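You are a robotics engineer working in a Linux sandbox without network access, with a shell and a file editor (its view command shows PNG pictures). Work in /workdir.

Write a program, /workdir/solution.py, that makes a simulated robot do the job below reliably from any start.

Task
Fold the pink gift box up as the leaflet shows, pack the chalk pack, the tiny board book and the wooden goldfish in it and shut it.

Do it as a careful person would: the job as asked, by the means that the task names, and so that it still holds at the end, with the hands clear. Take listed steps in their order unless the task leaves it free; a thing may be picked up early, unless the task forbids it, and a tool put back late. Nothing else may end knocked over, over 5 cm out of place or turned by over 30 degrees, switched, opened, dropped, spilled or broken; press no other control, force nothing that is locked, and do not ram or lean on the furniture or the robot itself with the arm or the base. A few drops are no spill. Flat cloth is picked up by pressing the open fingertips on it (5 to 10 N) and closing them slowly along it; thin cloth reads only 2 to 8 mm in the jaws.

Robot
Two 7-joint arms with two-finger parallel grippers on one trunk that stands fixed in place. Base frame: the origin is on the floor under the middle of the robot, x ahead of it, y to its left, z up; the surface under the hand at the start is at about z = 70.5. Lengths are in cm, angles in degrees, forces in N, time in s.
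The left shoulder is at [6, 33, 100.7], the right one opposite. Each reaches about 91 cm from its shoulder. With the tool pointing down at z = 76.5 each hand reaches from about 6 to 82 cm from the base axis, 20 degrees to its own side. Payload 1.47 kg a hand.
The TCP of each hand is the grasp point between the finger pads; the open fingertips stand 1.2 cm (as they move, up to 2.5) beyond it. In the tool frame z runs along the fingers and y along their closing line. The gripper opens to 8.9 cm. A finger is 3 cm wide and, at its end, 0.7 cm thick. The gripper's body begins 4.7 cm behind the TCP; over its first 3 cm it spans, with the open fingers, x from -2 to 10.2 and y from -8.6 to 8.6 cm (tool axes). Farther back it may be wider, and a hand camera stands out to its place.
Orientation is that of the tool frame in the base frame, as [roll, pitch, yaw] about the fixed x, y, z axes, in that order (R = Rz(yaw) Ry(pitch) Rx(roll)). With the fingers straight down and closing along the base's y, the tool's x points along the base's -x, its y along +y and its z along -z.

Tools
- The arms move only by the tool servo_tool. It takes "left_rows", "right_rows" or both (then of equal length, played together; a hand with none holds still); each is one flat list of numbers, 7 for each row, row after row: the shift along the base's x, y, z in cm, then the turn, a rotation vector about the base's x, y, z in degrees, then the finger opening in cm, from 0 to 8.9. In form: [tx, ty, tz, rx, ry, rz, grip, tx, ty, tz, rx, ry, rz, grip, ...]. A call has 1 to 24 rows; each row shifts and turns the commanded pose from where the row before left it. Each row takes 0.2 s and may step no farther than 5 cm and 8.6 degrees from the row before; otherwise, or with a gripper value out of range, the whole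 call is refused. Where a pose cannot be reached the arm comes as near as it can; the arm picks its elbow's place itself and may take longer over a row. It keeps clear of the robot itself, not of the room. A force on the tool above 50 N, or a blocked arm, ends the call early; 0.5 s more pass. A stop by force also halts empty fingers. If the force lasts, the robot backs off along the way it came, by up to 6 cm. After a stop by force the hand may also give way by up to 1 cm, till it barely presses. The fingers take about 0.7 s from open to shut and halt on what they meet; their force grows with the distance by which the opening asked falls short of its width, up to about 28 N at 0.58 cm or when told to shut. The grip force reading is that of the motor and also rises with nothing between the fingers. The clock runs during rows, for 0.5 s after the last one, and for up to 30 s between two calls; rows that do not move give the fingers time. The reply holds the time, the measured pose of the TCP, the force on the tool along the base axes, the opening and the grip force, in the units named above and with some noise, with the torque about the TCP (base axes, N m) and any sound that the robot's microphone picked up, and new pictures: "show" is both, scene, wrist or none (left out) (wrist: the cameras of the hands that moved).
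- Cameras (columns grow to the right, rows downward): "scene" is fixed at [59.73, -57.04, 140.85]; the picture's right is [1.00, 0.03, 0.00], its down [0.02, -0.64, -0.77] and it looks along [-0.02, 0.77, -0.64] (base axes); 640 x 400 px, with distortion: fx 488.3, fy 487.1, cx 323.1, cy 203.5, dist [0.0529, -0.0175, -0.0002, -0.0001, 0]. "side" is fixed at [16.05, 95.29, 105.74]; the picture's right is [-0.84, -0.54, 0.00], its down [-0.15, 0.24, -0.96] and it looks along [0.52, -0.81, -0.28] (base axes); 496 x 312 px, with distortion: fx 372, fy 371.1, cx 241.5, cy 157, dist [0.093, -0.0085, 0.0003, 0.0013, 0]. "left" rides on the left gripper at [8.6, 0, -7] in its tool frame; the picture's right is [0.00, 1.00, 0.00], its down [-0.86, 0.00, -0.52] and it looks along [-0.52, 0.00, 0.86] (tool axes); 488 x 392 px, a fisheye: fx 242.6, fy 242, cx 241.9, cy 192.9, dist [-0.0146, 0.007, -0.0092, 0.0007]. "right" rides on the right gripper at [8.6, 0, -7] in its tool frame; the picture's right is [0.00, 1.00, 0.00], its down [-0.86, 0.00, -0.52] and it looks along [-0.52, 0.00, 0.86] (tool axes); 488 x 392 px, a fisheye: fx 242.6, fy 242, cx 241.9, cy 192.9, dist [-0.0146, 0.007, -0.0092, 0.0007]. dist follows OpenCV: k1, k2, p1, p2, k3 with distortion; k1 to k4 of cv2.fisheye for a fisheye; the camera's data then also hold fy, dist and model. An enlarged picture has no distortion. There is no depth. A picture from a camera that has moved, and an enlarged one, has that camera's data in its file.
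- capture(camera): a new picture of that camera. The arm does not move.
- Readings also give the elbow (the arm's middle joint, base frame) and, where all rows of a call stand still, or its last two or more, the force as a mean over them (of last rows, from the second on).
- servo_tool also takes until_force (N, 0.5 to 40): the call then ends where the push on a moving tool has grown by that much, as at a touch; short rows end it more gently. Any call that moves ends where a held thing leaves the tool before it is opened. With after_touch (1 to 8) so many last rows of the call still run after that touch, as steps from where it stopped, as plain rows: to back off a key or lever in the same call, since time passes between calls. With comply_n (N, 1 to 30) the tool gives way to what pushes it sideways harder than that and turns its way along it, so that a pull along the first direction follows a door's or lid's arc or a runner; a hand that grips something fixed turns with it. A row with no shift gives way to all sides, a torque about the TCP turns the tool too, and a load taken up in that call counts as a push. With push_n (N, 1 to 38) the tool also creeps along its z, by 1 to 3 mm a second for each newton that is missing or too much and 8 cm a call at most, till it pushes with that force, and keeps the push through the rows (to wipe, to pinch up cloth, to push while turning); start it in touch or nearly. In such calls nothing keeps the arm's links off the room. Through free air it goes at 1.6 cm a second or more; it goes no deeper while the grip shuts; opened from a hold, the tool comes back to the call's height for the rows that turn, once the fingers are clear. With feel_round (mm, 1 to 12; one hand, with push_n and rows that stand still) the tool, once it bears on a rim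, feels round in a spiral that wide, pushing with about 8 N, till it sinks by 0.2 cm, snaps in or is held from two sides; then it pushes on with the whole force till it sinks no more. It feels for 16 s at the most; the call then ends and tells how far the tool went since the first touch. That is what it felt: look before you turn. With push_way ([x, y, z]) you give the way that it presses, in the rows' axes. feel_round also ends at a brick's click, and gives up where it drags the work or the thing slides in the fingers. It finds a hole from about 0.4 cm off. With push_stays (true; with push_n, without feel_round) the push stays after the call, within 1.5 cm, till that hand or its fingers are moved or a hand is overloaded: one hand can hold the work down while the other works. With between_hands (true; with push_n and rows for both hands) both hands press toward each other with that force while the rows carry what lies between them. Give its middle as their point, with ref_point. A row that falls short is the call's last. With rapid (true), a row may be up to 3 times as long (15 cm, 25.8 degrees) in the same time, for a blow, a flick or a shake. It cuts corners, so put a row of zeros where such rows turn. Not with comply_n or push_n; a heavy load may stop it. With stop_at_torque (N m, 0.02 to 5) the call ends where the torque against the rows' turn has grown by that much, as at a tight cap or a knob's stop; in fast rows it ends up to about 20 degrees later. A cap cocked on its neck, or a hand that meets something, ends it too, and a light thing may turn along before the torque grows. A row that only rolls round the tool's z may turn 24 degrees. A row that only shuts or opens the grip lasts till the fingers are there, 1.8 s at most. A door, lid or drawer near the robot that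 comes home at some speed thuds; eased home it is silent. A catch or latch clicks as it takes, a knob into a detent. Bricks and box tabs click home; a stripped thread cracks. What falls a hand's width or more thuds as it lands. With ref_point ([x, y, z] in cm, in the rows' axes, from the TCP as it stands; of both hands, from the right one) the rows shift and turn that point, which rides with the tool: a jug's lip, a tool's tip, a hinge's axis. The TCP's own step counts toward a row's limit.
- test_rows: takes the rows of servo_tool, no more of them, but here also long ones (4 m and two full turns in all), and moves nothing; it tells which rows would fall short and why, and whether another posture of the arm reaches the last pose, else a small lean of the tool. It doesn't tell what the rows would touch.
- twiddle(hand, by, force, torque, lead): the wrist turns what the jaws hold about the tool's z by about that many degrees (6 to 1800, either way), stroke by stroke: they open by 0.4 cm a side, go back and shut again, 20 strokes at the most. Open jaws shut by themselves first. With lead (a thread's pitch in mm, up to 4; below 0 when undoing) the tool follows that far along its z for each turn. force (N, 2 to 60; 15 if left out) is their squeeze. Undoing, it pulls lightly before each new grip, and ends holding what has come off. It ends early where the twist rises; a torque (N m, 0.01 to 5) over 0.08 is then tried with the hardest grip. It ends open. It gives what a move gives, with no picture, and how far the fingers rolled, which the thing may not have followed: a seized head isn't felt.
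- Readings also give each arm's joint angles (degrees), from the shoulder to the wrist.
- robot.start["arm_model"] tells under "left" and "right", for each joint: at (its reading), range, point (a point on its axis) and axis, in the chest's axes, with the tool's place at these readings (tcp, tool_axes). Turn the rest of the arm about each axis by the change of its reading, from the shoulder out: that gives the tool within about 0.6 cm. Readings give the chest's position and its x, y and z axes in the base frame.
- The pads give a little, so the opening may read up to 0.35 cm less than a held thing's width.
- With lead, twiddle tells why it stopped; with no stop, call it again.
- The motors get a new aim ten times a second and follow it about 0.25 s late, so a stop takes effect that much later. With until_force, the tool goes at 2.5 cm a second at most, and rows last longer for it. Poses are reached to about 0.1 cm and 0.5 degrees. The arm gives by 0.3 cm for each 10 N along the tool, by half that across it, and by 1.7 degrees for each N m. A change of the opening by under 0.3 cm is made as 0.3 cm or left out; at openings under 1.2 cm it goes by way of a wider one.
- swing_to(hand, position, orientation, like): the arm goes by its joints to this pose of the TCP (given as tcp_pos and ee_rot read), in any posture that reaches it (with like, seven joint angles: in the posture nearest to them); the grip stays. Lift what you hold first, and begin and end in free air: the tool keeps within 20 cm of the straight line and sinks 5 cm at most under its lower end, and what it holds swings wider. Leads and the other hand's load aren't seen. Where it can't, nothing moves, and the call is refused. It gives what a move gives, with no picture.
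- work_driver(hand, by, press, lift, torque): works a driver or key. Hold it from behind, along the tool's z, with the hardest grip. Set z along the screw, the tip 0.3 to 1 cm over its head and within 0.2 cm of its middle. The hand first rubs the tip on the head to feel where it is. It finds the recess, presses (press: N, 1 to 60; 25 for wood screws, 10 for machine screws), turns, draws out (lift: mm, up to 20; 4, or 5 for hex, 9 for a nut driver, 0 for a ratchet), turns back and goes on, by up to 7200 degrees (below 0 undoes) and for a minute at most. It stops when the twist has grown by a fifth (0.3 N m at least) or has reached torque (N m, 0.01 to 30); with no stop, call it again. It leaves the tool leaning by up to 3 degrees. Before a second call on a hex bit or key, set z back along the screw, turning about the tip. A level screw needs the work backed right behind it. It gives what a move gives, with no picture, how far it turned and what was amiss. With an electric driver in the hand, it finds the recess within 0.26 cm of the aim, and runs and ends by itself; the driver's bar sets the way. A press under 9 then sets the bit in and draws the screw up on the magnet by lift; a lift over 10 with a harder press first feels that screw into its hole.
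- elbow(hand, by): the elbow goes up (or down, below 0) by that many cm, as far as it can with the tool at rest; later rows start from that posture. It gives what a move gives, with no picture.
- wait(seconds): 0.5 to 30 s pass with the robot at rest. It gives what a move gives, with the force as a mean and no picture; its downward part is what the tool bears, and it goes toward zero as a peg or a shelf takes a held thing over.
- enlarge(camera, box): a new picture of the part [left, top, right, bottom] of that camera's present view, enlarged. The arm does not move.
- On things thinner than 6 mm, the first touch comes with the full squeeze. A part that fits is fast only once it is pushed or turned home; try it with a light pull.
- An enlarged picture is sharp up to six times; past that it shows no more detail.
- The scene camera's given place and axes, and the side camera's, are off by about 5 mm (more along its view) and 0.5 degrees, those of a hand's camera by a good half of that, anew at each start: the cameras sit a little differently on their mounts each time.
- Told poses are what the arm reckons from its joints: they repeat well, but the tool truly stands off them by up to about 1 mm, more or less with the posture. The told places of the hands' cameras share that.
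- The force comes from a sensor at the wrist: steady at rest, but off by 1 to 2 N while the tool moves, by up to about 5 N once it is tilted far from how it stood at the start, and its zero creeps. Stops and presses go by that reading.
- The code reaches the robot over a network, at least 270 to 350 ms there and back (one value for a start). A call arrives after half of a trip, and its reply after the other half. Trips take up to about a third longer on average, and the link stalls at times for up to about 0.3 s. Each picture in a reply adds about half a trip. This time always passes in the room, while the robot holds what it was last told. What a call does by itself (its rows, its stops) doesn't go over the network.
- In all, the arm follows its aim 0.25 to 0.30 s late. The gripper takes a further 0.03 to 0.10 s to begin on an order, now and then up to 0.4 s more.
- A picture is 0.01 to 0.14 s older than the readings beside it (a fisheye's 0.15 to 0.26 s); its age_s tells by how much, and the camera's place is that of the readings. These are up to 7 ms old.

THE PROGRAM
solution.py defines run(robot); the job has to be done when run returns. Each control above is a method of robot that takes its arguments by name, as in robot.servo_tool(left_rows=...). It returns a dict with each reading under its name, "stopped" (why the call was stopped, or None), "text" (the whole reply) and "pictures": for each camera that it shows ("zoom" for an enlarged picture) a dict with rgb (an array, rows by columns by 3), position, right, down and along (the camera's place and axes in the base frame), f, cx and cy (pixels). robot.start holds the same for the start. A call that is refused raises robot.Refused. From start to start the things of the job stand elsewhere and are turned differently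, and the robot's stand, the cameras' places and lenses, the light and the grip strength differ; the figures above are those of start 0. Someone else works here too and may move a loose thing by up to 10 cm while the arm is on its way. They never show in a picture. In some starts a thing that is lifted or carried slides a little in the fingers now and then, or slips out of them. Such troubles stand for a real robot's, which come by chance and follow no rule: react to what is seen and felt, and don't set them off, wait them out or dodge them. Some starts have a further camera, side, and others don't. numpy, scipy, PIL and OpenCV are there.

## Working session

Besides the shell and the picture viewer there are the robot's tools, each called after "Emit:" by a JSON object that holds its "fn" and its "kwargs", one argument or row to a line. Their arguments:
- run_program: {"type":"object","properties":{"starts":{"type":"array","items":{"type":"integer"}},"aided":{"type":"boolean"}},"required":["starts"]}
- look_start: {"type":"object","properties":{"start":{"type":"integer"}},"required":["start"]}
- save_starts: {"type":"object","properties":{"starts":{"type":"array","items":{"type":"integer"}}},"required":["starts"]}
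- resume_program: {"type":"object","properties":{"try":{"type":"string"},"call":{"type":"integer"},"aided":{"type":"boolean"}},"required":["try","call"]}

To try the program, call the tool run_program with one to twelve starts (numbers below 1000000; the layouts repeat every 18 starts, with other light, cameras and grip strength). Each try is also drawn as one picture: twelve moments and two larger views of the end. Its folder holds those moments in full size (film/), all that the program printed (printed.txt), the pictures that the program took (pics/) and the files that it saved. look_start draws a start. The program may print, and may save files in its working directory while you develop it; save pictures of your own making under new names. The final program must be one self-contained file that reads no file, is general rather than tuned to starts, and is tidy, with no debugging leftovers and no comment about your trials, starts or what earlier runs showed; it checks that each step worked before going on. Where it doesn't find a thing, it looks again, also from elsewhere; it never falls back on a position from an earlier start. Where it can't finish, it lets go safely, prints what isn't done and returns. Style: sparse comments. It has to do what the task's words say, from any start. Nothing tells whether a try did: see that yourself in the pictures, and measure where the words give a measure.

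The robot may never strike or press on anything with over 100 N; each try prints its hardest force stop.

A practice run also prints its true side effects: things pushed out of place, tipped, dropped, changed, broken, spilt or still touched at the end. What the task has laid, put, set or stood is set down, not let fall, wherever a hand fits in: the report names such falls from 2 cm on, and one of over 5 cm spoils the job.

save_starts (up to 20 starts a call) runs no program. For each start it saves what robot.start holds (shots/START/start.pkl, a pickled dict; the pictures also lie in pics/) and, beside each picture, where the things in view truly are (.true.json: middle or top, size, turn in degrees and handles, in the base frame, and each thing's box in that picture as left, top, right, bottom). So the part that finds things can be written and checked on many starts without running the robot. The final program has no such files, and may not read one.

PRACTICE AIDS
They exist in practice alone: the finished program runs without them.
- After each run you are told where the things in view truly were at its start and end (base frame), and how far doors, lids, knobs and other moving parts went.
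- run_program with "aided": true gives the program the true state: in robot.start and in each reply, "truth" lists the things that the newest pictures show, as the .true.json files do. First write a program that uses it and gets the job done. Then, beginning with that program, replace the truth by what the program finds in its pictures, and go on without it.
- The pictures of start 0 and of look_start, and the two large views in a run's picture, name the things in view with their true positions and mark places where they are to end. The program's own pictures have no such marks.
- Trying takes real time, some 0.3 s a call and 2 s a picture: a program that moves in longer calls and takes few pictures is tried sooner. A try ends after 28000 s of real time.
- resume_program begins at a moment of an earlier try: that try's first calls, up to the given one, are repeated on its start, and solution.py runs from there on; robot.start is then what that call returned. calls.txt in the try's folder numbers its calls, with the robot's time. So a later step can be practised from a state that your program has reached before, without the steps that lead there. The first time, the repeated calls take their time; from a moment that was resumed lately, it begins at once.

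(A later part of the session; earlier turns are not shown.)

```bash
        self.enter(s, shifted(beside, 0.7 * Z), 0, LOW)
        if not self.go(s, [shifted(beside, -0.8 * Z)], step=0.15, until_force=2.5):
            raise Failed("the fingers don't find the table")
        off = (self.planned(s)[0] - beside[0])[2] * Z - 0.03 * Z
        self.expect({"lid": 13})
        self.go(s, [shifted(prise_way(0, past), off) for past in (-0.8, 0.3)], step=0.2)
        self.bot.stay(s, 6, **push(0))
        self.bot.sent[s] = self.box.world([prise_way(0, 0.3)], s)[0]
        for lid in (0, 17, 34):
            self.go(s, [prise_way(lid + more, 0.3) for more in (8.5, 17)], step=0.3, **push(lid + 8.5))
            if np.linalg.norm(self.bot.force(s)) < 2:
                break
        self.go(s, [shifted(self.planned(s), 3.5 * WING_OUTWARD)], step=0.6)
        self.leave(s, 0, LOW + 4 * Z)

    def lift_back(self):
        s = self.bring(FOR_BACK, 1, -1)
        self.hold_down(-s, HOLD_FLOOR, 22)
        back, lid = self.angle("back"), self.angle("lid")
        way = [back_lift_way(a, lid + min(20, (a - back) * 4 / 3)) for a in span(back, 63, 3)]
        outside = shifted(way[0], 2.5 * V)
        self.expect({"back": 27, "lid": 16})
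        self.enter(s, shifted(outside, 1.5 * Z), 0, LOW)
        self.go(s, [outside, way[0]], step=0.5)
        self.go(s, way, step=1.6, rest=2)
        self.go(s, way[:len(way) // 4:-2], step=2.2)
        self.go(s, [shifted(self.planned(s), 5 * V)])
        self.leave(s, 0, LOW + 9 * Z)

    def push_back(self, top):
        """First by the flap's edge, where the fingers get behind; once the wall stands, low down and far over."""
        s = self.bring(FOR_BACK, 1, -1)
        self.hold_down(-s, HOLD_SIDE, 26)
        back, lid = self.angle("back"), self.angle("lid")
        if back < 60:
            keys = [(back, lid, 23.5, 0), (60, lid + 15, 24.0, 0), (98, lid + 15, 24.0, 0), (112, lid + 6, 16, 6)]
        else:
            keys = [(back, lid, 12, max(15, 115 - back - lid)), (100, lid, 12, 15)]
        way = [back_way(*key) for key in between(keys + [(122, lid, 12, 10), (top, lid - 6, 11.6, 5)], 7)]
        self.expect({"back": 86, "lid": lid})
        self.enter(s, shifted(way[0], 3 * U), 0, LOW + 6 * Z if back < 40 else ABOVE)
        self.go(s, way, step=1.6, rest=2)
        self.bot.wait(10)
        self.go(s, [back_way(*key) for key in between([(top, lid - 6, 11.6, 5), (110, lid, 12, 10), (68, lid, 12, 24)], 5)], step=1.3)
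        self.leave(s, 0, ABOVE)

    def steady(self, needs, *sides):
        s = self.bring(needs, *sides)
        self.clamp(-s)
        self.press()
        return s

    def unfolded_ears(self, s):
        return [wall for wall in ("back", "front") if self.angle(wall + " ear", side=s) < 76]

    def fold_ears(self, s, top):
        self.steady(FOR_EARS, s)
        for wall in self.unfolded_ears(s):
            lean, first = self.angle(wall), self.angle(wall + " ear", side=s) - 20
            self.expect({HAND[s] + " " + wall + " ear": 89, "back": self.angle("back")})
            self.enter(s, ear_way(wall, lean, first), 7, BESIDE)
            self.go(s, [ear_way(wall, lean, first)], step=1.5)
            self.go(s, [ear_way(wall, lean, b) for b in span(first, top, 9)], step=0.8, rest=8)
            self.go(s, [ear_way(wall, lean, b) for b in span(top, 65, 14)], step=1.2)
            self.leave(s, 8, BESIDE)

    def square_lid(self, more):
        """Stands the back wall upright and straightens the lid, so that neither is in the side wall's way."""
        s = self.steady(FOR_SQUARING, 1, -1)
        now = self.angle("back"), self.angle("lid")
        over = 98 + more * (now[0] < 82), -20 - more * (sum(now) > 92)
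        self.expect({"back": 84, "lid": -2})
        self.pinch(s, lid_grip(*now), 7.0, ABOVE)
        self.go(s, [opened(lid_grip(*key), 0.0) for key in between([now, over], 10)], step=0.5, turn=2.5, rest=12)
        self.go(s, [opened(lid_grip(88, -3), 0.0)], step=0.5, turn=2.5, rest=1)
        self.bot.grip(s, 5.0)
        self.leave(s, 9, ABOVE)

    def raise_side(self, s):
        """The holding hand tips the box, so that the other one gets a finger under the side."""
        self.steady(FOR_SIDE, s)
        a, b = self.angle("outer", side=s), self.angle("top", "inner", side=s)
        keys = [key for key in SIDE_KEYS if key[0] > a + 5]
        way = [side_way(*key) for key in between([(a - 8, b, 2.0)] * (a > 12) + keys, 7)]
        self.expect_side(s, outer=50, top=42, inner=12)
        if a <= 12:
            self.ease()
            level, pivot = self.planned(-s), (9.0 if self.angle("outer", side=-s) > 60 else 20.8) * V
            tip = rot(-np.degrees(2.9 / (20.8 + pivot[1])) * U)
            self.go(-s, [(pivot + tip @ (level[0] - pivot), tip @ level[1], 0.0)], step=0.3, turn=1)
        self.enter(s, shifted(way[0], V), 5, BESIDE)
        self.go(s, [shifted(way[0], V), way[0]], step=0.9)
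        if a <= 12:
            self.go(-s, [level], step=0.3, turn=1)
            self.press()
        self.go(s, way, step=0.9)
        self.go(s, [shifted(self.planned(s), vec(0, v, 5)) for v in (3, 14)], step=1.5)
        self.leave(s, 0, BESIDE)

    def lock_side(self, s, force):
        """Rolls the inner wall over the ears, squeezes the double wall and presses its tabs down into their slots."""
        self.steady(FOR_SIDE, s)
        a, b = self.angle("outer", side=s), self.angle("top", "inner", side=s) + 3
        self.expect_side(s, outer=90, top=88, inner=92)
        if a < 80 or b < 160:
            keys = [(a - 25, b), (a, b), (90, b + 15)]
            self.enter(s, side_fork_way(*keys[0]), 5, BESIDE)
            self.go(s, [side_fork_way(*key) for key in between(keys)], step=0.8)
            self.go(s, [side_fork_way(90, x) for x in span(b + 15, 180, 4.5)], step=0.45, rest=1)
            self.bot.grip(s, 0.0)
            self.bot.stay(s, 3)
            self.bot.grip(s, 3.0)
            self.go(s, [backed(self.planned(s), 2), shifted(backed(self.planned(s), 2), 3.5 * Z)], step=1.2)
            self.glide(s, shifted(SEAT, 1.5 * Z))
        else:
            self.enter(s, shifted(SEAT, 1.5 * Z), 3, BESIDE)
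        if self.go(s, [shifted(SEAT, 0.2 * Z)], step=0.3, until_force=8) and tips_of(self.planned(s))[2] > 7.3:
            raise Failed("the wall stands too high")
        self.bot.stay(s, 12, push_n=force, push_way=DOWN)
        height = (self.bot.pose(s)[0] - self.box.world([SEAT], s)[0][0])[2]
        self.lift(s, 2)
        self.leave(s, 4, BESIDE)
        if -0.7 < height < -0.05:
            self.seated.add(s)
            self.box.angles.update({HAND[s] + " top": 90, HAND[s] + " inner": 90, "back": 89})

    def fold_wing(self, s, top):
        self.bring(FOR_WING, s)
        if self.holder != -s or self.held_at is CLAMP:
            self.let_go()
            pose = lid_grip(self.angle("back"), self.angle("lid"), 35)
            self.pinch(-s, pose, 6.0, ABOVE)
            self.now_holding(-s, pose)
        back, lid, first = self.angle("back"), self.angle("lid"), self.angle("wing", side=s) - 25
        self.expect_side(s, wing=91)
        self.enter(s, wing_way(back, lid, first), 7, BESIDE)
        self.go(s, [wing_way(back, lid, first)], step=1.5)
        self.go(s, [wing_way(back, lid, b) for b in span(first, top, 9)], step=0.8, rest=12)
        self.go(s, [wing_way(back, lid, b) for b in span(top, 65, 14)], step=1.2)
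        self.leave(s, 8, BESIDE)

    def back_up(self):
        """One hand stands behind the back wall; returns the other."""
        s = self.bring(FOR_SHUTTING, -1, 1)
        if not self.holds(-s, BACKING):
            self.look()
            self.enter(-s, shifted(BACKING, 2 * U), 6, BESIDE)
            self.go(-s, [shifted(BACKING, 2 * U), shifted(BACKING, 0.5 * U)], step=1.5)
            self.go(-s, [BACKING], step=0.3)
            self.now_holding(-s, BACKING)
        return s

    def bend_flap(self, top):
        s = self.back_up()
        back, lid, now = self.angle("back"), self.angle("lid"), self.angle("flap")
        self.expect({"flap": 47, "lid": lid})
        self.pinch(s, flap_grip(back, lid, now), 6.0, BESIDE)
        self.go(s, [opened(flap_grip(back, lid, f), 0.0) for f in span(now, top, 5)], turn=5.5, rest=10)
        self.go(s, [opened(flap_grip(back, lid, f), 0.0) for f in span(top, top - 44, 7)])
        self.bot.grip(s, 2.0)
        self.leave(s, 9, BESIDE)

    def tuck(self, more):
        """Brings the lid down with its flap held in, until the flap is inside the front wall."""
        s = self.back_up()
        lid, flap = self.angle("lid"), self.angle("flap")
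        keys = [(key[0], key[1] + more, *key[2:]) for key in WEDGE_KEYS if key[0] > lid + 8 or key[0] > 60]
        if lid < 14:
            way = [flap_way(*key) for key in FLAP_KEYS]
        else:
            way = [wedge_way(*key) for key in between([(lid - 5, max(flap - 10, 48), 4.5, 4.0, 8), keys[0]], 8)]
        self.expect({"flap": 97, "lid": 82})
        self.enter(s, way[0], 4.5, ABOVE)
        self.go(s, way[:1], step=1.5)
        self.go(s, way, step=0.4)
        self.go(s, [wedge_way(*key) for key in between(keys, 5)], step=0.45, turn=3.5)
        self.go(s, [lid_way(*key) for key in between(LID_KEYS, 5)], step=0.45, turn=3.5, rest=2)
        self.lift(s, 1.5)
        self.leave(s, 0, ABOVE)

    def press_lid(self):
        s = self.back_up()
        self.expect({"flap": 88, "lid": 91})
        self.enter(s, shifted(LID_PRESS, 4 * Z), 0, ABOVE)
        self.go(s, [shifted(LID_PRESS, -0.3 * Z)], step=0.3, until_force=9)
        self.bot.stay(s, 10, push_n=10, push_way=DOWN)
        self.lift(s, 2)
        self.leave(s, 0, ABOVE)

E
cat > src/e_main.py <<'E'
    def spot_toy(self, toy, view):
        place = find_toy(toy, view, TRAY, self.room.from_things > 0.5)
        if place is not None:
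            self.toys[toy] = place
        return place

    def seek_toy(self, toy):
        """Looks where the toy was last, then over the tray and on the way to the box."""
        tray, beside = self.room.tray[:2], self.box.point(-18 * V)[:2]
        for spot in (self.toys.get(toy, tray)[:2], tray, beside, tray + (10, 0), tray - (0, 12), self.box.place[:2]):
            self.bot.glide(-1, self.outlook(-1, USUAL, 31.0, 15.0, Box(*spot, 0)))
            if self.spot_toy(toy, *self.views(-1)) is not None:
                return
        raise Failed("the %s isn't to be seen" % toy)

    def grasp_for(self, toy):
        """The best pose across the toy's width, with its lean and depth; it leans toward its camera side only."""
        (length, width, height), (x, y, yaw, *_), arm = TOYS[toy], self.toys[toy], self.bot.arms[-1]
        floor = TRAY if self.room.from_tray[cells(vec(x, y))] < 0 else TABLE
        body = np.array([(10.4, 0, -8), (0, 8.6, -6), (0, -8.6, -6), (0, 0, -20)])
        options = []
        for lean in (10, 20, 30):
            depth = 1.28 - 1.6 * sind(lean) - 0.3 * (length == width)
            for side in yaw + np.arange(0, 360, 90 if length == width else 180):
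                pose = tips_at(vec(x, y, floor + height - depth), tool(side, lean, side), width)
                near_box = np.maximum(0, ((8, 15, 24) - np.abs(self.box.local(pose[0] + body @ pose[1].T))).min(1)).max()
                fingers = pose[0] + np.outer((1, -1), pose[1][:, 1]) * (width / 2 + 1.2)
                crowded = sum(np.maximum(0, 1.6 + other[4] / 2 - np.linalg.norm(fingers[:, :2] - other[:2], axis=1)).max()
                              for name, other in self.toys.items() if name != toy and name not in self.packed)
                short = arm.shortfall([pose, shifted(pose, 6 * Z)] + self.box.world([stow_pose(0.9, 0, 1.2, lean, width)])).max()
                options.append((short + near_box + crowded + lean / 100 + abs(arm.twist(*pose[:2]) - 60) / 2000, lean, depth, pose))
        return min(options, key=lambda option: option[0])[1:]

    def take(self, toy):
        bot, width = self.bot, TOYS[toy][1]
        if toy not in self.toys:
            self.seek_toy(toy)
        lean, depth, pose = self.grasp_for(toy)
        for _ in range(5):
            above, before = opened(shifted(pose, 6 * Z), width + 2.4), pose
            bot.glide(-1, above)
            if self.spot_toy(toy, *self.views(-1)) is None:
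                self.seek_toy(toy)
            lean, depth, pose = self.grasp_for(toy)
            if np.linalg.norm(pose[0] + 6 * Z - bot.aim(-1)[0]) < 1.2 and np.linalg.norm(rotvec(pose[1] @ before[1].T)) < 12:
                break
        else:
            raise Failed("the %s doesn't lie still" % toy)
        wide = opened(pose, width + 2.4)
        bot.move(-1, [shifted(wide, 2.2 * Z)], step=1.5)
        if bot.move(-1, [wide], step=0.4, until_force=5):
            raise Failed("the fingers meet something beside the %s" % toy)
        bot.grip(-1, width - 0.6, step=0.5)
        if abs(bot.pose(-1)[2] - width + 0.1) > 0.42:
            raise Failed("the %s isn't square between the fingers" % toy)
        return lean, depth

    def stow(self, toy, lean, depth):
        """Carries the toy low and round to the box's right side, then over its wall and down."""
        bot, (length, width, height), (v, clear) = self.bot, TOYS[toy], SLOTS[toy]
        taken = bot.aim(-1)

        def at(u, v, z):
            return opened(self.box.world([stow_pose(u, v, z, lean, width)])[0], taken[2])

        bot.carrying = True
        bot.move(-1, [shifted(taken, 1.5 * Z), shifted(taken, 3.2 * Z)], step=0.7)
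        bot.glide(-1, at(-1, -24, 4.4))
        bot.play()
        if not self.update(self.views(1)):
            raise Failed("the box isn't to be seen")
        low = CARD + height - depth + clear
        bot.move(-1, [at(-1, -18, 4.4), at(-1, -15, 8.2), at(-1, v, 8.2)], step=2.0)
        for u in (0.7, -0.1):
            bot.move(-1, [at(u, v, 7.6)], step=1.0)
            if not bot.move(-1, [at(u, v, low + 0.6)], step=0.5, until_force=4):
                bot.move(-1, [at(u, v, low - 0.3 * (not clear))], step=0.15, until_force=3)
            if tips_of(bot.pose(-1))[2] - TABLE < 4.6:
                break
        else:
            raise Failed("the %s doesn't go down into the box" % toy)
        bot.carrying = False
        bot.grip(-1, width + 0.6)
        self.lift(-1, 2)

    def put_back(self, taken):
        """Sets a toy that is still in the fingers down where it was taken."""
        bot = self.bot
        if bot.pose(-1)[2] > bot.aim(-1)[2] + 0.15:
            bot.move(-1, [shifted(bot.aim(-1), max(0, TABLE + 9 - tips_of(bot.aim(-1))[2]) * Z)], step=1.0)
            bot.glide(-1, shifted(taken, 7 * Z))
            bot.move(-1, [taken], step=0.4, until_force=4)

    def spread(self, v):
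        """Opens the fingers between the two toys in the box, to make room for the third."""
        def at(grip, height):
            return stow_pose(0.7, -v, height, 10, grip)

        self.go(-1, [at(0.0, 8), at(0.0, 2.8)], step=1.5)
        if not self.go(-1, [at(0.0, 1.2)], step=0.4, until_force=3):
            self.bot.grip(-1, 4.6, step=0.4)
            self.bot.grip(-1, 4.0)
        self.lift(-1, 2)

    def rise_inside(self):
        """Takes the right hand to where it looks down into the box."""
        if np.abs(tips_of(self.planned(-1))[:2]).max() < 6:
            self.go(-1, [shifted(self.planned(-1), max(0, 9 - tips_of(self.planned(-1))[2]) * Z), PEEK], step=2.0)
        else:
            self.stand_back(1)
            self.glide(-1, shifted(PEEK, 14 * V))
            self.go(-1, [PEEK])

    def look_inside(self):
        self.rise_inside()
        views = self.views(-1, 1)
        if not self.update(views[1:]):
            self.go(-1, [shifted(PEEK, 22 * V)])
            self.look()
            self.rise_inside()
            views = self.views(-1)
        floor = footprint([rectangle(10.8, 16.2)], self.box.place, 0.5)
        found = {toy: find_toy(toy, views[0], TABLE + CARD, floor) for toy in TOYS}
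        self.packed = {toy: place for toy, place in found.items() if place is not None}

    def pack(self, toy):
        if self.holder or self.plan(FOR_PACKING, (-1,))[1] is not None:
            self.bring(FOR_PACKING, -1)
            self.let_go()
        if tips_of(self.planned(1))[1] < 15 or tips_of(self.planned(1))[2] < HIGH - 1:
            self.stand_back(1)
        if SLOTS[toy][1] and len(self.packed) == 2:
            (left, a), (right, b) = sorted(((self.box.local(vec(*p[:2], 0))[1], TOYS[t][1]) for t, p in self.packed.items()), reverse=True)
            if 1.5 < left - a / 2 - right - b / 2 < 5.6:
                self.rise_inside()
                self.spread((left - a / 2 + right + b / 2) / 2)
                self.rise_inside()
        if tips_of(self.planned(-1))[1] < 15:
            self.go(-1, [shifted(self.planned(-1), (20 - tips_of(self.planned(-1))[1]) * V)], step=4.0)
        grasp = self.take(toy)
        taken = self.bot.aim(-1)
        try:
            self.stow(toy, *grasp)
        except Failed:
            self.put_back(taken)
            raise

    def work(self, what, done, step, look=None):
        """Repeats a step, told how often it has been tried, until a look shows that it is done."""
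        for attempt in range(5):
            if done():
                return
            try:
                step(attempt)
                (look or self.look)()
            except Failed as why:
                print("%s: %s" % (what, why))
                self.retreat()
                self.look()
                if look:
                    look()
        if not done():
            raise Failed("couldn't " + what)

    def fold_side(self, s):
        def angle(*parts):
            return self.angle(*parts, side=s)

        self.work("square the lid", lambda: self.angle("back") > 81 and self.angle("back", "lid") < 94, lambda n: self.square_lid(4 * n))
        self.work("raise the %s wall" % HAND[s], lambda: angle("outer") > 35 and angle("top", "inner") > 36, lambda n: self.raise_side(s))
        self.work("lock the %s wall" % HAND[s], lambda: s in self.seated and angle("outer") > 82, lambda n: self.lock_side(s, 19 + 3 * n))

    def do(self):
        angle, work = self.angle, self.work
        for view in self.survey():
            for toy in TOYS:
                self.spot_toy(toy, view)
        work("fold the front wall", lambda: angle("front") > 70, lambda n: self.fold_front())
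        work("lift the lid", lambda: angle("lid") > 8 or angle("back") > 18, lambda n: self.prise_lid(8.5 + 1.5 * n))
        work("lift the back wall", lambda: angle("back") > 18, lambda n: self.lift_back())
        work("fold the back wall", lambda: angle("back") > 80, lambda n: self.push_back(148 + 3 * n))
        for s in (-1, 1):
            work("fold the %s ears" % HAND[s], lambda: not self.unfolded_ears(s), lambda n: self.fold_ears(s, 160 + 3 * n))
        for s in (1, -1):
            self.fold_side(s)
        for toy in TOYS:
            work("pack the " + toy, lambda: toy in self.packed, lambda n: self.pack(toy), self.look_inside)
        self.go(-1, [shifted(self.planned(-1), 14 * V)])
        self.look()
        for s in (-1, 1):
            work("fold the %s wing" % HAND[s], lambda: angle("wing", side=s) > 84, lambda n: self.fold_wing(s, 162 + 4 * n))
        work("bend the flap", lambda: angle("flap") > 36, lambda n: self.bend_flap(93 + 8 * n))
        work("tuck the flap in", lambda: angle("lid") > 72 and angle("flap") > 70, lambda n: self.tuck(2 * n))
        work("shut the lid", lambda: angle("lid") > 87, lambda n: self.press_lid())
        self.let_go()
        self.look()


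def run(robot):
    job = Job(robot)
    try:
        job.do()
    except Failed as why:
        print("Not done:", why)
        job.retreat()
E
python3 - <<'E'
from sub import sub
sub('c_ways.py',("DRAG = ","USUAL = (120, 105, 90, 75, 135, 60, 150)\nDRAG = "),
("def wing_way(","PEEK = stow_pose(-2, 0, 15, 15, 8.9)\n\n\ndef wing_way("),
("for z in (1.2, 9)], [])","for z in (1.2, 9)] + [PEEK], [])"),
("    R = tool(0, lean, 0) if lean else tool(0, 20, 90)\n","    R = rot(lean * V) @ tool(0, max(0, 20 - 2 * lean), 90)\n"),
("""back_way(128, 33, 25.4)], 0, LOW + 6 * Z)
                 + entered([shifted(back_way(74, 18, 12, 23), 3 * U), back_way(143, 18, 11.6, 5)], 0, ABOVE),""",
"""back_way(98, 33, 24)], 0, LOW + 6 * Z)
                 + entered([back_way(68, 17, 12, 24), back_way(148, 12, 11.6, 5)], 0, ABOVE),"""),
("lid_grip(90, 0, 30)","lid_grip(90, 0, 35)"))
E
```

```text
5
```

```bash
cd /workdir && wc -l src/*.py && cat src/a_core.py
```

```text
  356 src/a_core.py
  168 src/b_sight.py
  151 src/b_tfit.py
  223 src/c_ways.py
  499 src/d_ops.py
  205 src/e_main.py
   94 src/z_dev.py
 1696 total
"""Fold the pink mailer box, pack the three toys from the tray in it and shut it."""
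import re

import cv2
import numpy as np
from scipy.spatial.transform import Rotation

TABLE = 70.5
TRAY = 71.1
CARD = 0.28
TOYS = {"chalk pack": (7.5, 4.2, 1.6), "wooden goldfish": (6.7, 3.6, 1.6), "tiny board book": (5.2, 5.2, 1.7)}
HAND = {1: "left", -1: "right"}
U, V, Z = np.eye(3)
FLIP = np.diag([1.0, -1.0, 1.0])


class Failed(Exception):
    pass


# ---------------------------------------------------------------- geometry

def vec(*values):
    return np.array(values, float)


def unit(v):
    return v / np.linalg.norm(v)


def sind(a):
    return np.sin(np.radians(a))


def cosd(a):
    return np.cos(np.radians(a))


def wrap(a):
    return (a + 180) % 360 - 180


def azimuth(v):
    return np.degrees(np.arctan2(v[1], v[0]))


def heading(a):
    return vec(cosd(a), sind(a), 0)


def rot(v):
    return cv2.Rodrigues(np.radians(np.asarray(v, float)))[0]


def rotvec(R):
    return np.degrees(Rotation.from_matrix(R).as_rotvec())


def span(a, b, step):
    return np.linspace(a, b, int(np.ceil(abs(b - a) / step)) + 1)


def tool(yaw, lean=0.0, toward=0.0):
    """Fingers down, camera side at azimuth yaw, the wrist leaning toward an azimuth."""
    return rot(lean * heading(toward + 90)) @ rot(yaw * Z) @ np.diag([1.0, -1.0, -1.0])


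def tilt_of(R):
    size = np.hypot(R[0, 2], R[1, 2])
    return vec(R[1, 2], -R[0, 2], 0) / max(size, 1e-9) * np.degrees(np.arctan2(size, -R[2, 2]))


def yaw_of(R):
    return azimuth((R[0, 0] - R[1, 1], R[1, 0] + R[0, 1]))


def tip_length(grip):
    """How far the fingertips stand beyond the TCP."""
    return np.sqrt(5.5 ** 2 - (grip / 2 - 0.9) ** 2) - 2.99


def tips_at(point, R, grip, pad=None):
    """The pose with the fingertips at a point: their middle, or the pad on the side `pad`."""
    side = 0 if pad is None else np.sign(R[:, 1] @ pad) * grip / 2
    return point - R @ vec(0, side, tip_length(grip)), R, grip


def tips_of(pose):
    return pose[0] + pose[1][:, 2] * tip_length(pose[2])


def opened(pose, grip):
    return pose[0], pose[1], grip


def shifted(pose, by):
    return pose[0] + by, pose[1], pose[2]


def backed(pose, by):
    return shifted(pose, -by * pose[1][:, 2])


# ---------------------------------------------------------------- the blank

def _both(half):
    return half + [(u, -v) for u, v in reversed(half) if v]


def _panels():
    """name: (parent, point on the crease, crease axis, outline); u runs to the lid, v to the left."""
    notch = [(-11.15 + 1.05 * cosd(a), 1.05 * sind(a)) for a in (90, 60, 30, 0)]
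    corner = [(24.65 + 2.1 * sind(a), 5.1 + 2.1 * cosd(a)) for a in (0, 22.5, 45, 67.5, 90)]
    ear = [(5.68, 8.5), (5.68, 13.0), (6.1, 13.42), (9.38, 13.42), (10.73, 10.95), (10.93, 8.5)]
    inner = [(-5.15, 15.31), (-4.85, 20.82), (-3.85, 20.82), (-3.65, 21.1), (-2.05, 21.1), (-1.85, 20.82)]
    panels = {
        "floor": (None, None, None, _both([(-5.4, 8.83), (5.4, 8.83)])),
        "front": ("floor", -5.4 * U, V, _both([(-5.4, 8.5), (-11.15, 8.5)] + notch)),
        "back": ("floor", 5.4 * U, -V, _both([(5.4, 8.5), (11.2, 8.5)])),
        "lid": ("back", 11.2 * U, -V, _both([(11.2, 7.82), (21.55, 7.82)])),
        "flap": ("lid", 21.55 * U, -V, _both([(21.55, 7.2)] + corner)),
    }
    for s, name in HAND.items():
        for part, parent, crease, outline in (
                ("front ear", "front", 8.5, [(-u, v) for u, v in ear]),
                ("back ear", "back", 8.5, ear),
                ("wing", "lid", 7.82, [(11.35, 7.82), (11.6, 8.8), (12.3, 9.85), (13.9, 11.35), (15.9, 12.55),
                                       (19.38, 12.55), (20.97, 7.82)]),
                ("outer", "floor", 8.83, [(-5.53, 8.83), (-5.53, 14.65), (5.53, 14.65), (5.53, 8.83)]),
                ("top", name + " outer", 14.65, [(-5.15, 14.65), (-5.15, 15.31), (5.15, 15.31), (5.15, 14.65)]),
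                ("inner", name + " top", 15.31, inner + [(-u, v) for u, v in inner[::-1]])):
            panels[name + " " + part] = (parent, s * crease * V, s * U, [(u, s * v) for u, v in outline])
    return panels


def _rim(outline, step):
    corners = np.c_[outline, np.zeros(len(outline))]
    return np.concatenate([np.linspace(a, b, int(np.linalg.norm(b - a) / step) + 1, endpoint=False)
                           for a, b in zip(corners, np.roll(corners, -1, 0))])


PANELS = _panels()
RIMS = {name: _rim(panel[3], 2.0) for name, panel in PANELS.items()}


def panel_frames(angles):
    """For each panel, the turn and shift that take the flat blank's (u, v, 0) to its middle plane in the box frame."""
    frames = {}
    for name, (parent, point, axis, _) in PANELS.items():
        R, t = frames[name] = frames.get(parent, (np.eye(3), CARD / 2 * Z))
        if angles.get(name):
            Q = rot(axis * angles[name])
            frames[name] = R @ Q, t + R @ (point - Q @ point)
    return frames


def outside_at(name, angles, u, v):
    """A point on a panel's outer face, and the panel's axes."""
    R, t = panel_frames(angles)[name]
    return t + R @ vec(u, v, -CARD / 2), R


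class Box:
    def __init__(self, x, y, yaw, angles=()):
        self.place = vec(x, y, yaw)
        self.angles = dict.fromkeys(PANELS, 0.0) | dict(angles)

    @property
    def centre(self):
        return vec(*self.place[:2], TABLE)

    @property
    def axes(self):
        return rot(self.place[2] * Z)

    def point(self, p):
        return self.centre + np.asarray(p) @ self.axes.T

    def local(self, points):
        return (points - self.centre) @ self.axes

    def outline(self):
        """Points along the edges of all panels, in the box frame."""
        return np.concatenate([t + RIMS[name] @ R.T for name, (R, t) in panel_frames(self.angles).items()])

    def world(self, way, side=1):
        """Poses planned in the box frame for its left side, in the base frame for the given side."""
        M = np.eye(3) if side > 0 else FLIP
        return [(self.point(M @ p), self.axes @ M @ R @ M, g) for p, R, g in way]


# ---------------------------------------------------------------- the arms

class Arm:
    def __init__(self, start, name):
        model, chest = start["arm_model"][name], vec(*start["chest position"])
        self.sign = 1 if name == "right" else -1
        self.at, self.limits = np.array(model["at"]), np.array(model["range"])
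        self.points = np.array(model["point"]) + chest
        self.axes = np.array([unit(vec(*a)) for a in model["axis"]])
        self.tcp = np.array(model["tcp"]) + chest
        self.R = Rotation.from_matrix(np.array(model["tool_axes"]).T).as_matrix()
        self.shoulder = self.points[0]

    def twist(self, p, R):
        """The camera side's azimuth, counted from the direction in which the arm stretches."""
        return wrap(yaw_of(R) - azimuth(p - self.shoulder))

    def forward(self, q):
        R, t, points, axes = np.tile(np.eye(3), (len(q), 1, 1)), np.zeros((len(q), 3)), [], []
        for p, a, turn in zip(self.points, self.axes, np.radians(q - self.at).T):
            points.append(R @ p + t)
            axes.append(R @ a)
            R = R @ Rotation.from_rotvec(np.outer(turn, a)).as_matrix()
            t = points[-1] - R @ p
        return R @ self.tcp + t, R @ self.R, np.stack(points, 1), np.stack(axes, 1)

    def solve(self, poses, spare=1.0):
        """Elbow-up joint angles for each pose, kept `spare` from their limits, and by how much they miss it."""
        p, R = np.array([pose[0] for pose in poses]), np.array([pose[1] for pose in poses])
        q = np.array([(self.sign * azimuth(a - self.shoulder), 25, 0, 100, 0, 50, -self.sign * self.twist(a, b))
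                      for a, b in zip(p, R)])
        low, high = self.limits.T + [[spare], [-spare]]
        free = np.ones((len(q), 1, 7))
        for i in range(24):
            x, Q, points, axes = self.forward(q)
            miss = np.c_[(p - x) / 30, Rotation.from_matrix(R @ Q.mT).as_rotvec()][..., None]
            J = np.concatenate([np.cross(axes, x[:, None] - points) / 30, axes], 2).mT * free
            ease = -np.radians(q * [0, 0, 0.5 * (i < 12), 0, 0, 0, 0])[..., None]
            damping = (1e-4 + 0.02 * miss.mT @ miss) * np.eye(6)
            step = np.degrees(J.mT @ np.linalg.solve(J @ J.mT + damping, miss - J @ ease) + ease)[..., 0]
            step /= np.maximum(1, np.abs(step).max(1, keepdims=True) / 20)
            q = np.clip(q + step, low, high)
            free = ((low < q) & (q < high) | (i < 12))[:, None]
        return q, 30 * np.linalg.norm(miss[..., 0], axis=1)

    def shortfall(self, poses, margin=1.0):
        """Zero for each pose that the arm reaches with `margin` cm and some degrees in each joint to spare."""
        farther = [(p + margin * unit(p - 15 * R[:, 2] - self.shoulder), R) for p, R, _ in poses]
        wound = np.abs([self.twist(p, R) for p, R in farther]) - 168 + 4 * margin
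        return np.maximum(self.solve(farther, 1 + 3 * margin)[1] - 0.1, 0) + np.maximum(wound, 0) / 5


class Robot:
    """Collects the hands' ways, as lists of (TCP, axes, opening), and plays them in as few calls as it can."""

    def __init__(self, robot):
        self.api, self.reading = robot, robot.start
        self.arms = {s: Arm(robot.start, name) for s, name in HAND.items()}
        self.queue = {s: [] for s in HAND}
        self.sent = {s: self.measured(s) for s in HAND}
        self.carrying = False

    def call(self, control, **arguments):
        self.reading = getattr(self.api, control)(**arguments)
        return self.reading

    def measured(self, s):
        r, name = self.reading, HAND[s]
        R = Rotation.from_euler("xyz", r[name + "_ee_rot"], degrees=True).as_matrix()
        return vec(*r[name + "_tcp_pos"]), R, float(np.clip(r[name + "_grip_width"], 0, 8.9))

    def aim(self, s):
        return self.queue[s][-1] if self.queue[s] else self.sent[s]

    def pose(self, s):
        self.play()
        return self.measured(s)

    def force(self, s):
        self.play()
        return vec(*self.reading.get(HAND[s] + "_mean force", self.reading[HAND[s] + "_wrist_force"]))

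    def move(self, s, way, step=3.0, turn=7.0, rest=0, together=False, **options):
        """A move with options of the servo tool is played at once; it returns whether until_force ended it."""
        if options or self.queue[-s] and not together:
            self.play()
        for p1, R1, g1 in way:
            p, R, g = self.aim(s)
            spin = rotvec(R1 @ R.T)
            n = max(1, int(np.ceil(max(np.linalg.norm(p1 - p) / step, np.linalg.norm(spin) / turn) - 1e-6)))
            self.queue[s] += [(p + (p1 - p) * f, rot(spin * f) @ R, g + (g1 - g) * f) for f in np.arange(1, n + 1) / n]
        self.queue[s] += [self.aim(s)] * rest
        return bool(options) and self.play(**options)

    def play(self, show="none", **options):
        count = max(map(len, self.queue.values()))
        ways = {s: way + way[-1:] * (count - len(way)) for s, way in self.queue.items() if way}
        self.queue, first = {s: [] for s in HAND}, 0
        while first < count:
            last, rows = min(count, first + 24), {}
            for s, way in ways.items():
                steps = [[*(b[0] - a[0]), *rotvec(b[1] @ a[1].T), b[2]] for a, b in zip([self.sent[s]] + way[first:], way[first:last])]
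                rows[HAND[s] + "_rows"] = np.ravel(steps).round(5).tolist()
            reply = self.call("servo_tool", **rows, **options, **({"show": show} if last == count and show != "none" else {}))
            why = reply["stopped"] or ""
            for s, way in ways.items():
                missed = "out of reach" in reply["text"] and np.linalg.norm(self.measured(s)[0] - way[last - 1][0]) > 1.2
                self.sent[s] = opened(self.measured(s), way[last - 1][2]) if why else way[last - 1]
                if missed and not why:
                    raise Failed("the %s hand can't reach" % HAND[s])
            if "left the tool" in why and not self.carrying:
                row = int(re.search(r"row (\d+)", why + " row 24").group(1))
                for s, way in ways.items():
                    self.move(s, way[min(first + row, last) - 1:], 4.5, 8.4, together=True)
                return self.play(show, **options)
            if why and "until_force" in options and not re.search("limit|blocked|left the tool", why):
                return True
            if why:
                raise Failed(why.split(" (the readings")[0])
            first = last
        return False

    def stay(self, s, rows, **options):
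        return self.move(s, [], rest=rows, **options)

    def grip(self, s, opening, step=9.0):
        self.move(s, [opened(self.aim(s), g) for g in span(self.aim(s)[2], opening, step)[1:]], rest=2)

    def wait(self, seconds):
        self.play()
        self.call("wait", seconds=seconds)

    def settle(self, *hands, show="none"):
        """In free air a hand is where it is told to be, whatever a push or a stop has added to its aim."""
        for s in hands:
            self.stay(s, 2, together=True)
        self.play(show)
        self.sent.update({s: opened(self.measured(s), self.sent[s][2]) for s in hands})

    def straighten(self, s):
        """Takes the arm back to its elbow-up posture if it has wandered off; only well clear of things."""
        p, R, _ = self.pose(s)
        natural, miss = self.arms[s].solve([(p, R)])
        if miss[0] < 0.1 and np.abs(natural[0] - self.reading[HAND[s] + "_joint angles"]).max() > 35:
            try:
                self.call("swing_to", hand=HAND[s], position=p.tolist(), like=natural[0].tolist(),
                          orientation=Rotation.from_matrix(R).as_euler("xyz", degrees=True).tolist())
            except self.api.Refused:
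                return
            self.settle(s)

    def glide(self, s, pose, together=False):
        """A move in free air: it rises early, sinks late and turns the wrist the way round in which it has room."""
        arm, ends = self.arms[s], (self.aim(s), pose)
        (a, b), (tilt0, tilt1) = map(tips_of, ends), (tilt_of(end[1]) for end in ends)
        twist0, twist1 = (arm.twist(tips_of(end), end[1]) for end in ends)
        corner = vec(*min(a, b, key=lambda point: point[2])[:2], max(a[2], b[2]))
        length = 2 * max(np.linalg.norm(corner - a), np.linalg.norm(corner - b))
        sweep = twist1 - twist0 + azimuth(b - arm.shoulder) - azimuth(a - arm.shoulder)
        n, way = int(max(length / 4.6, np.hypot(np.linalg.norm(tilt1 - tilt0), sweep) / 7.3)) + 1, []
        for f in np.arange(1, n + 1) / n:
            point = (1 - f) ** 2 * a + 2 * f * (1 - f) * corner + f ** 2 * b
            yaw = azimuth(point - arm.shoulder) + twist0 + (twist1 - twist0) * f
            way.append(tips_at(point, rot(tilt0 + (tilt1 - tilt0) * f) @ tool(yaw), ends[0][2] + (pose[2] - ends[0][2]) * f))
        self.move(s, way, step=4.95, turn=8.55, together=together)
```

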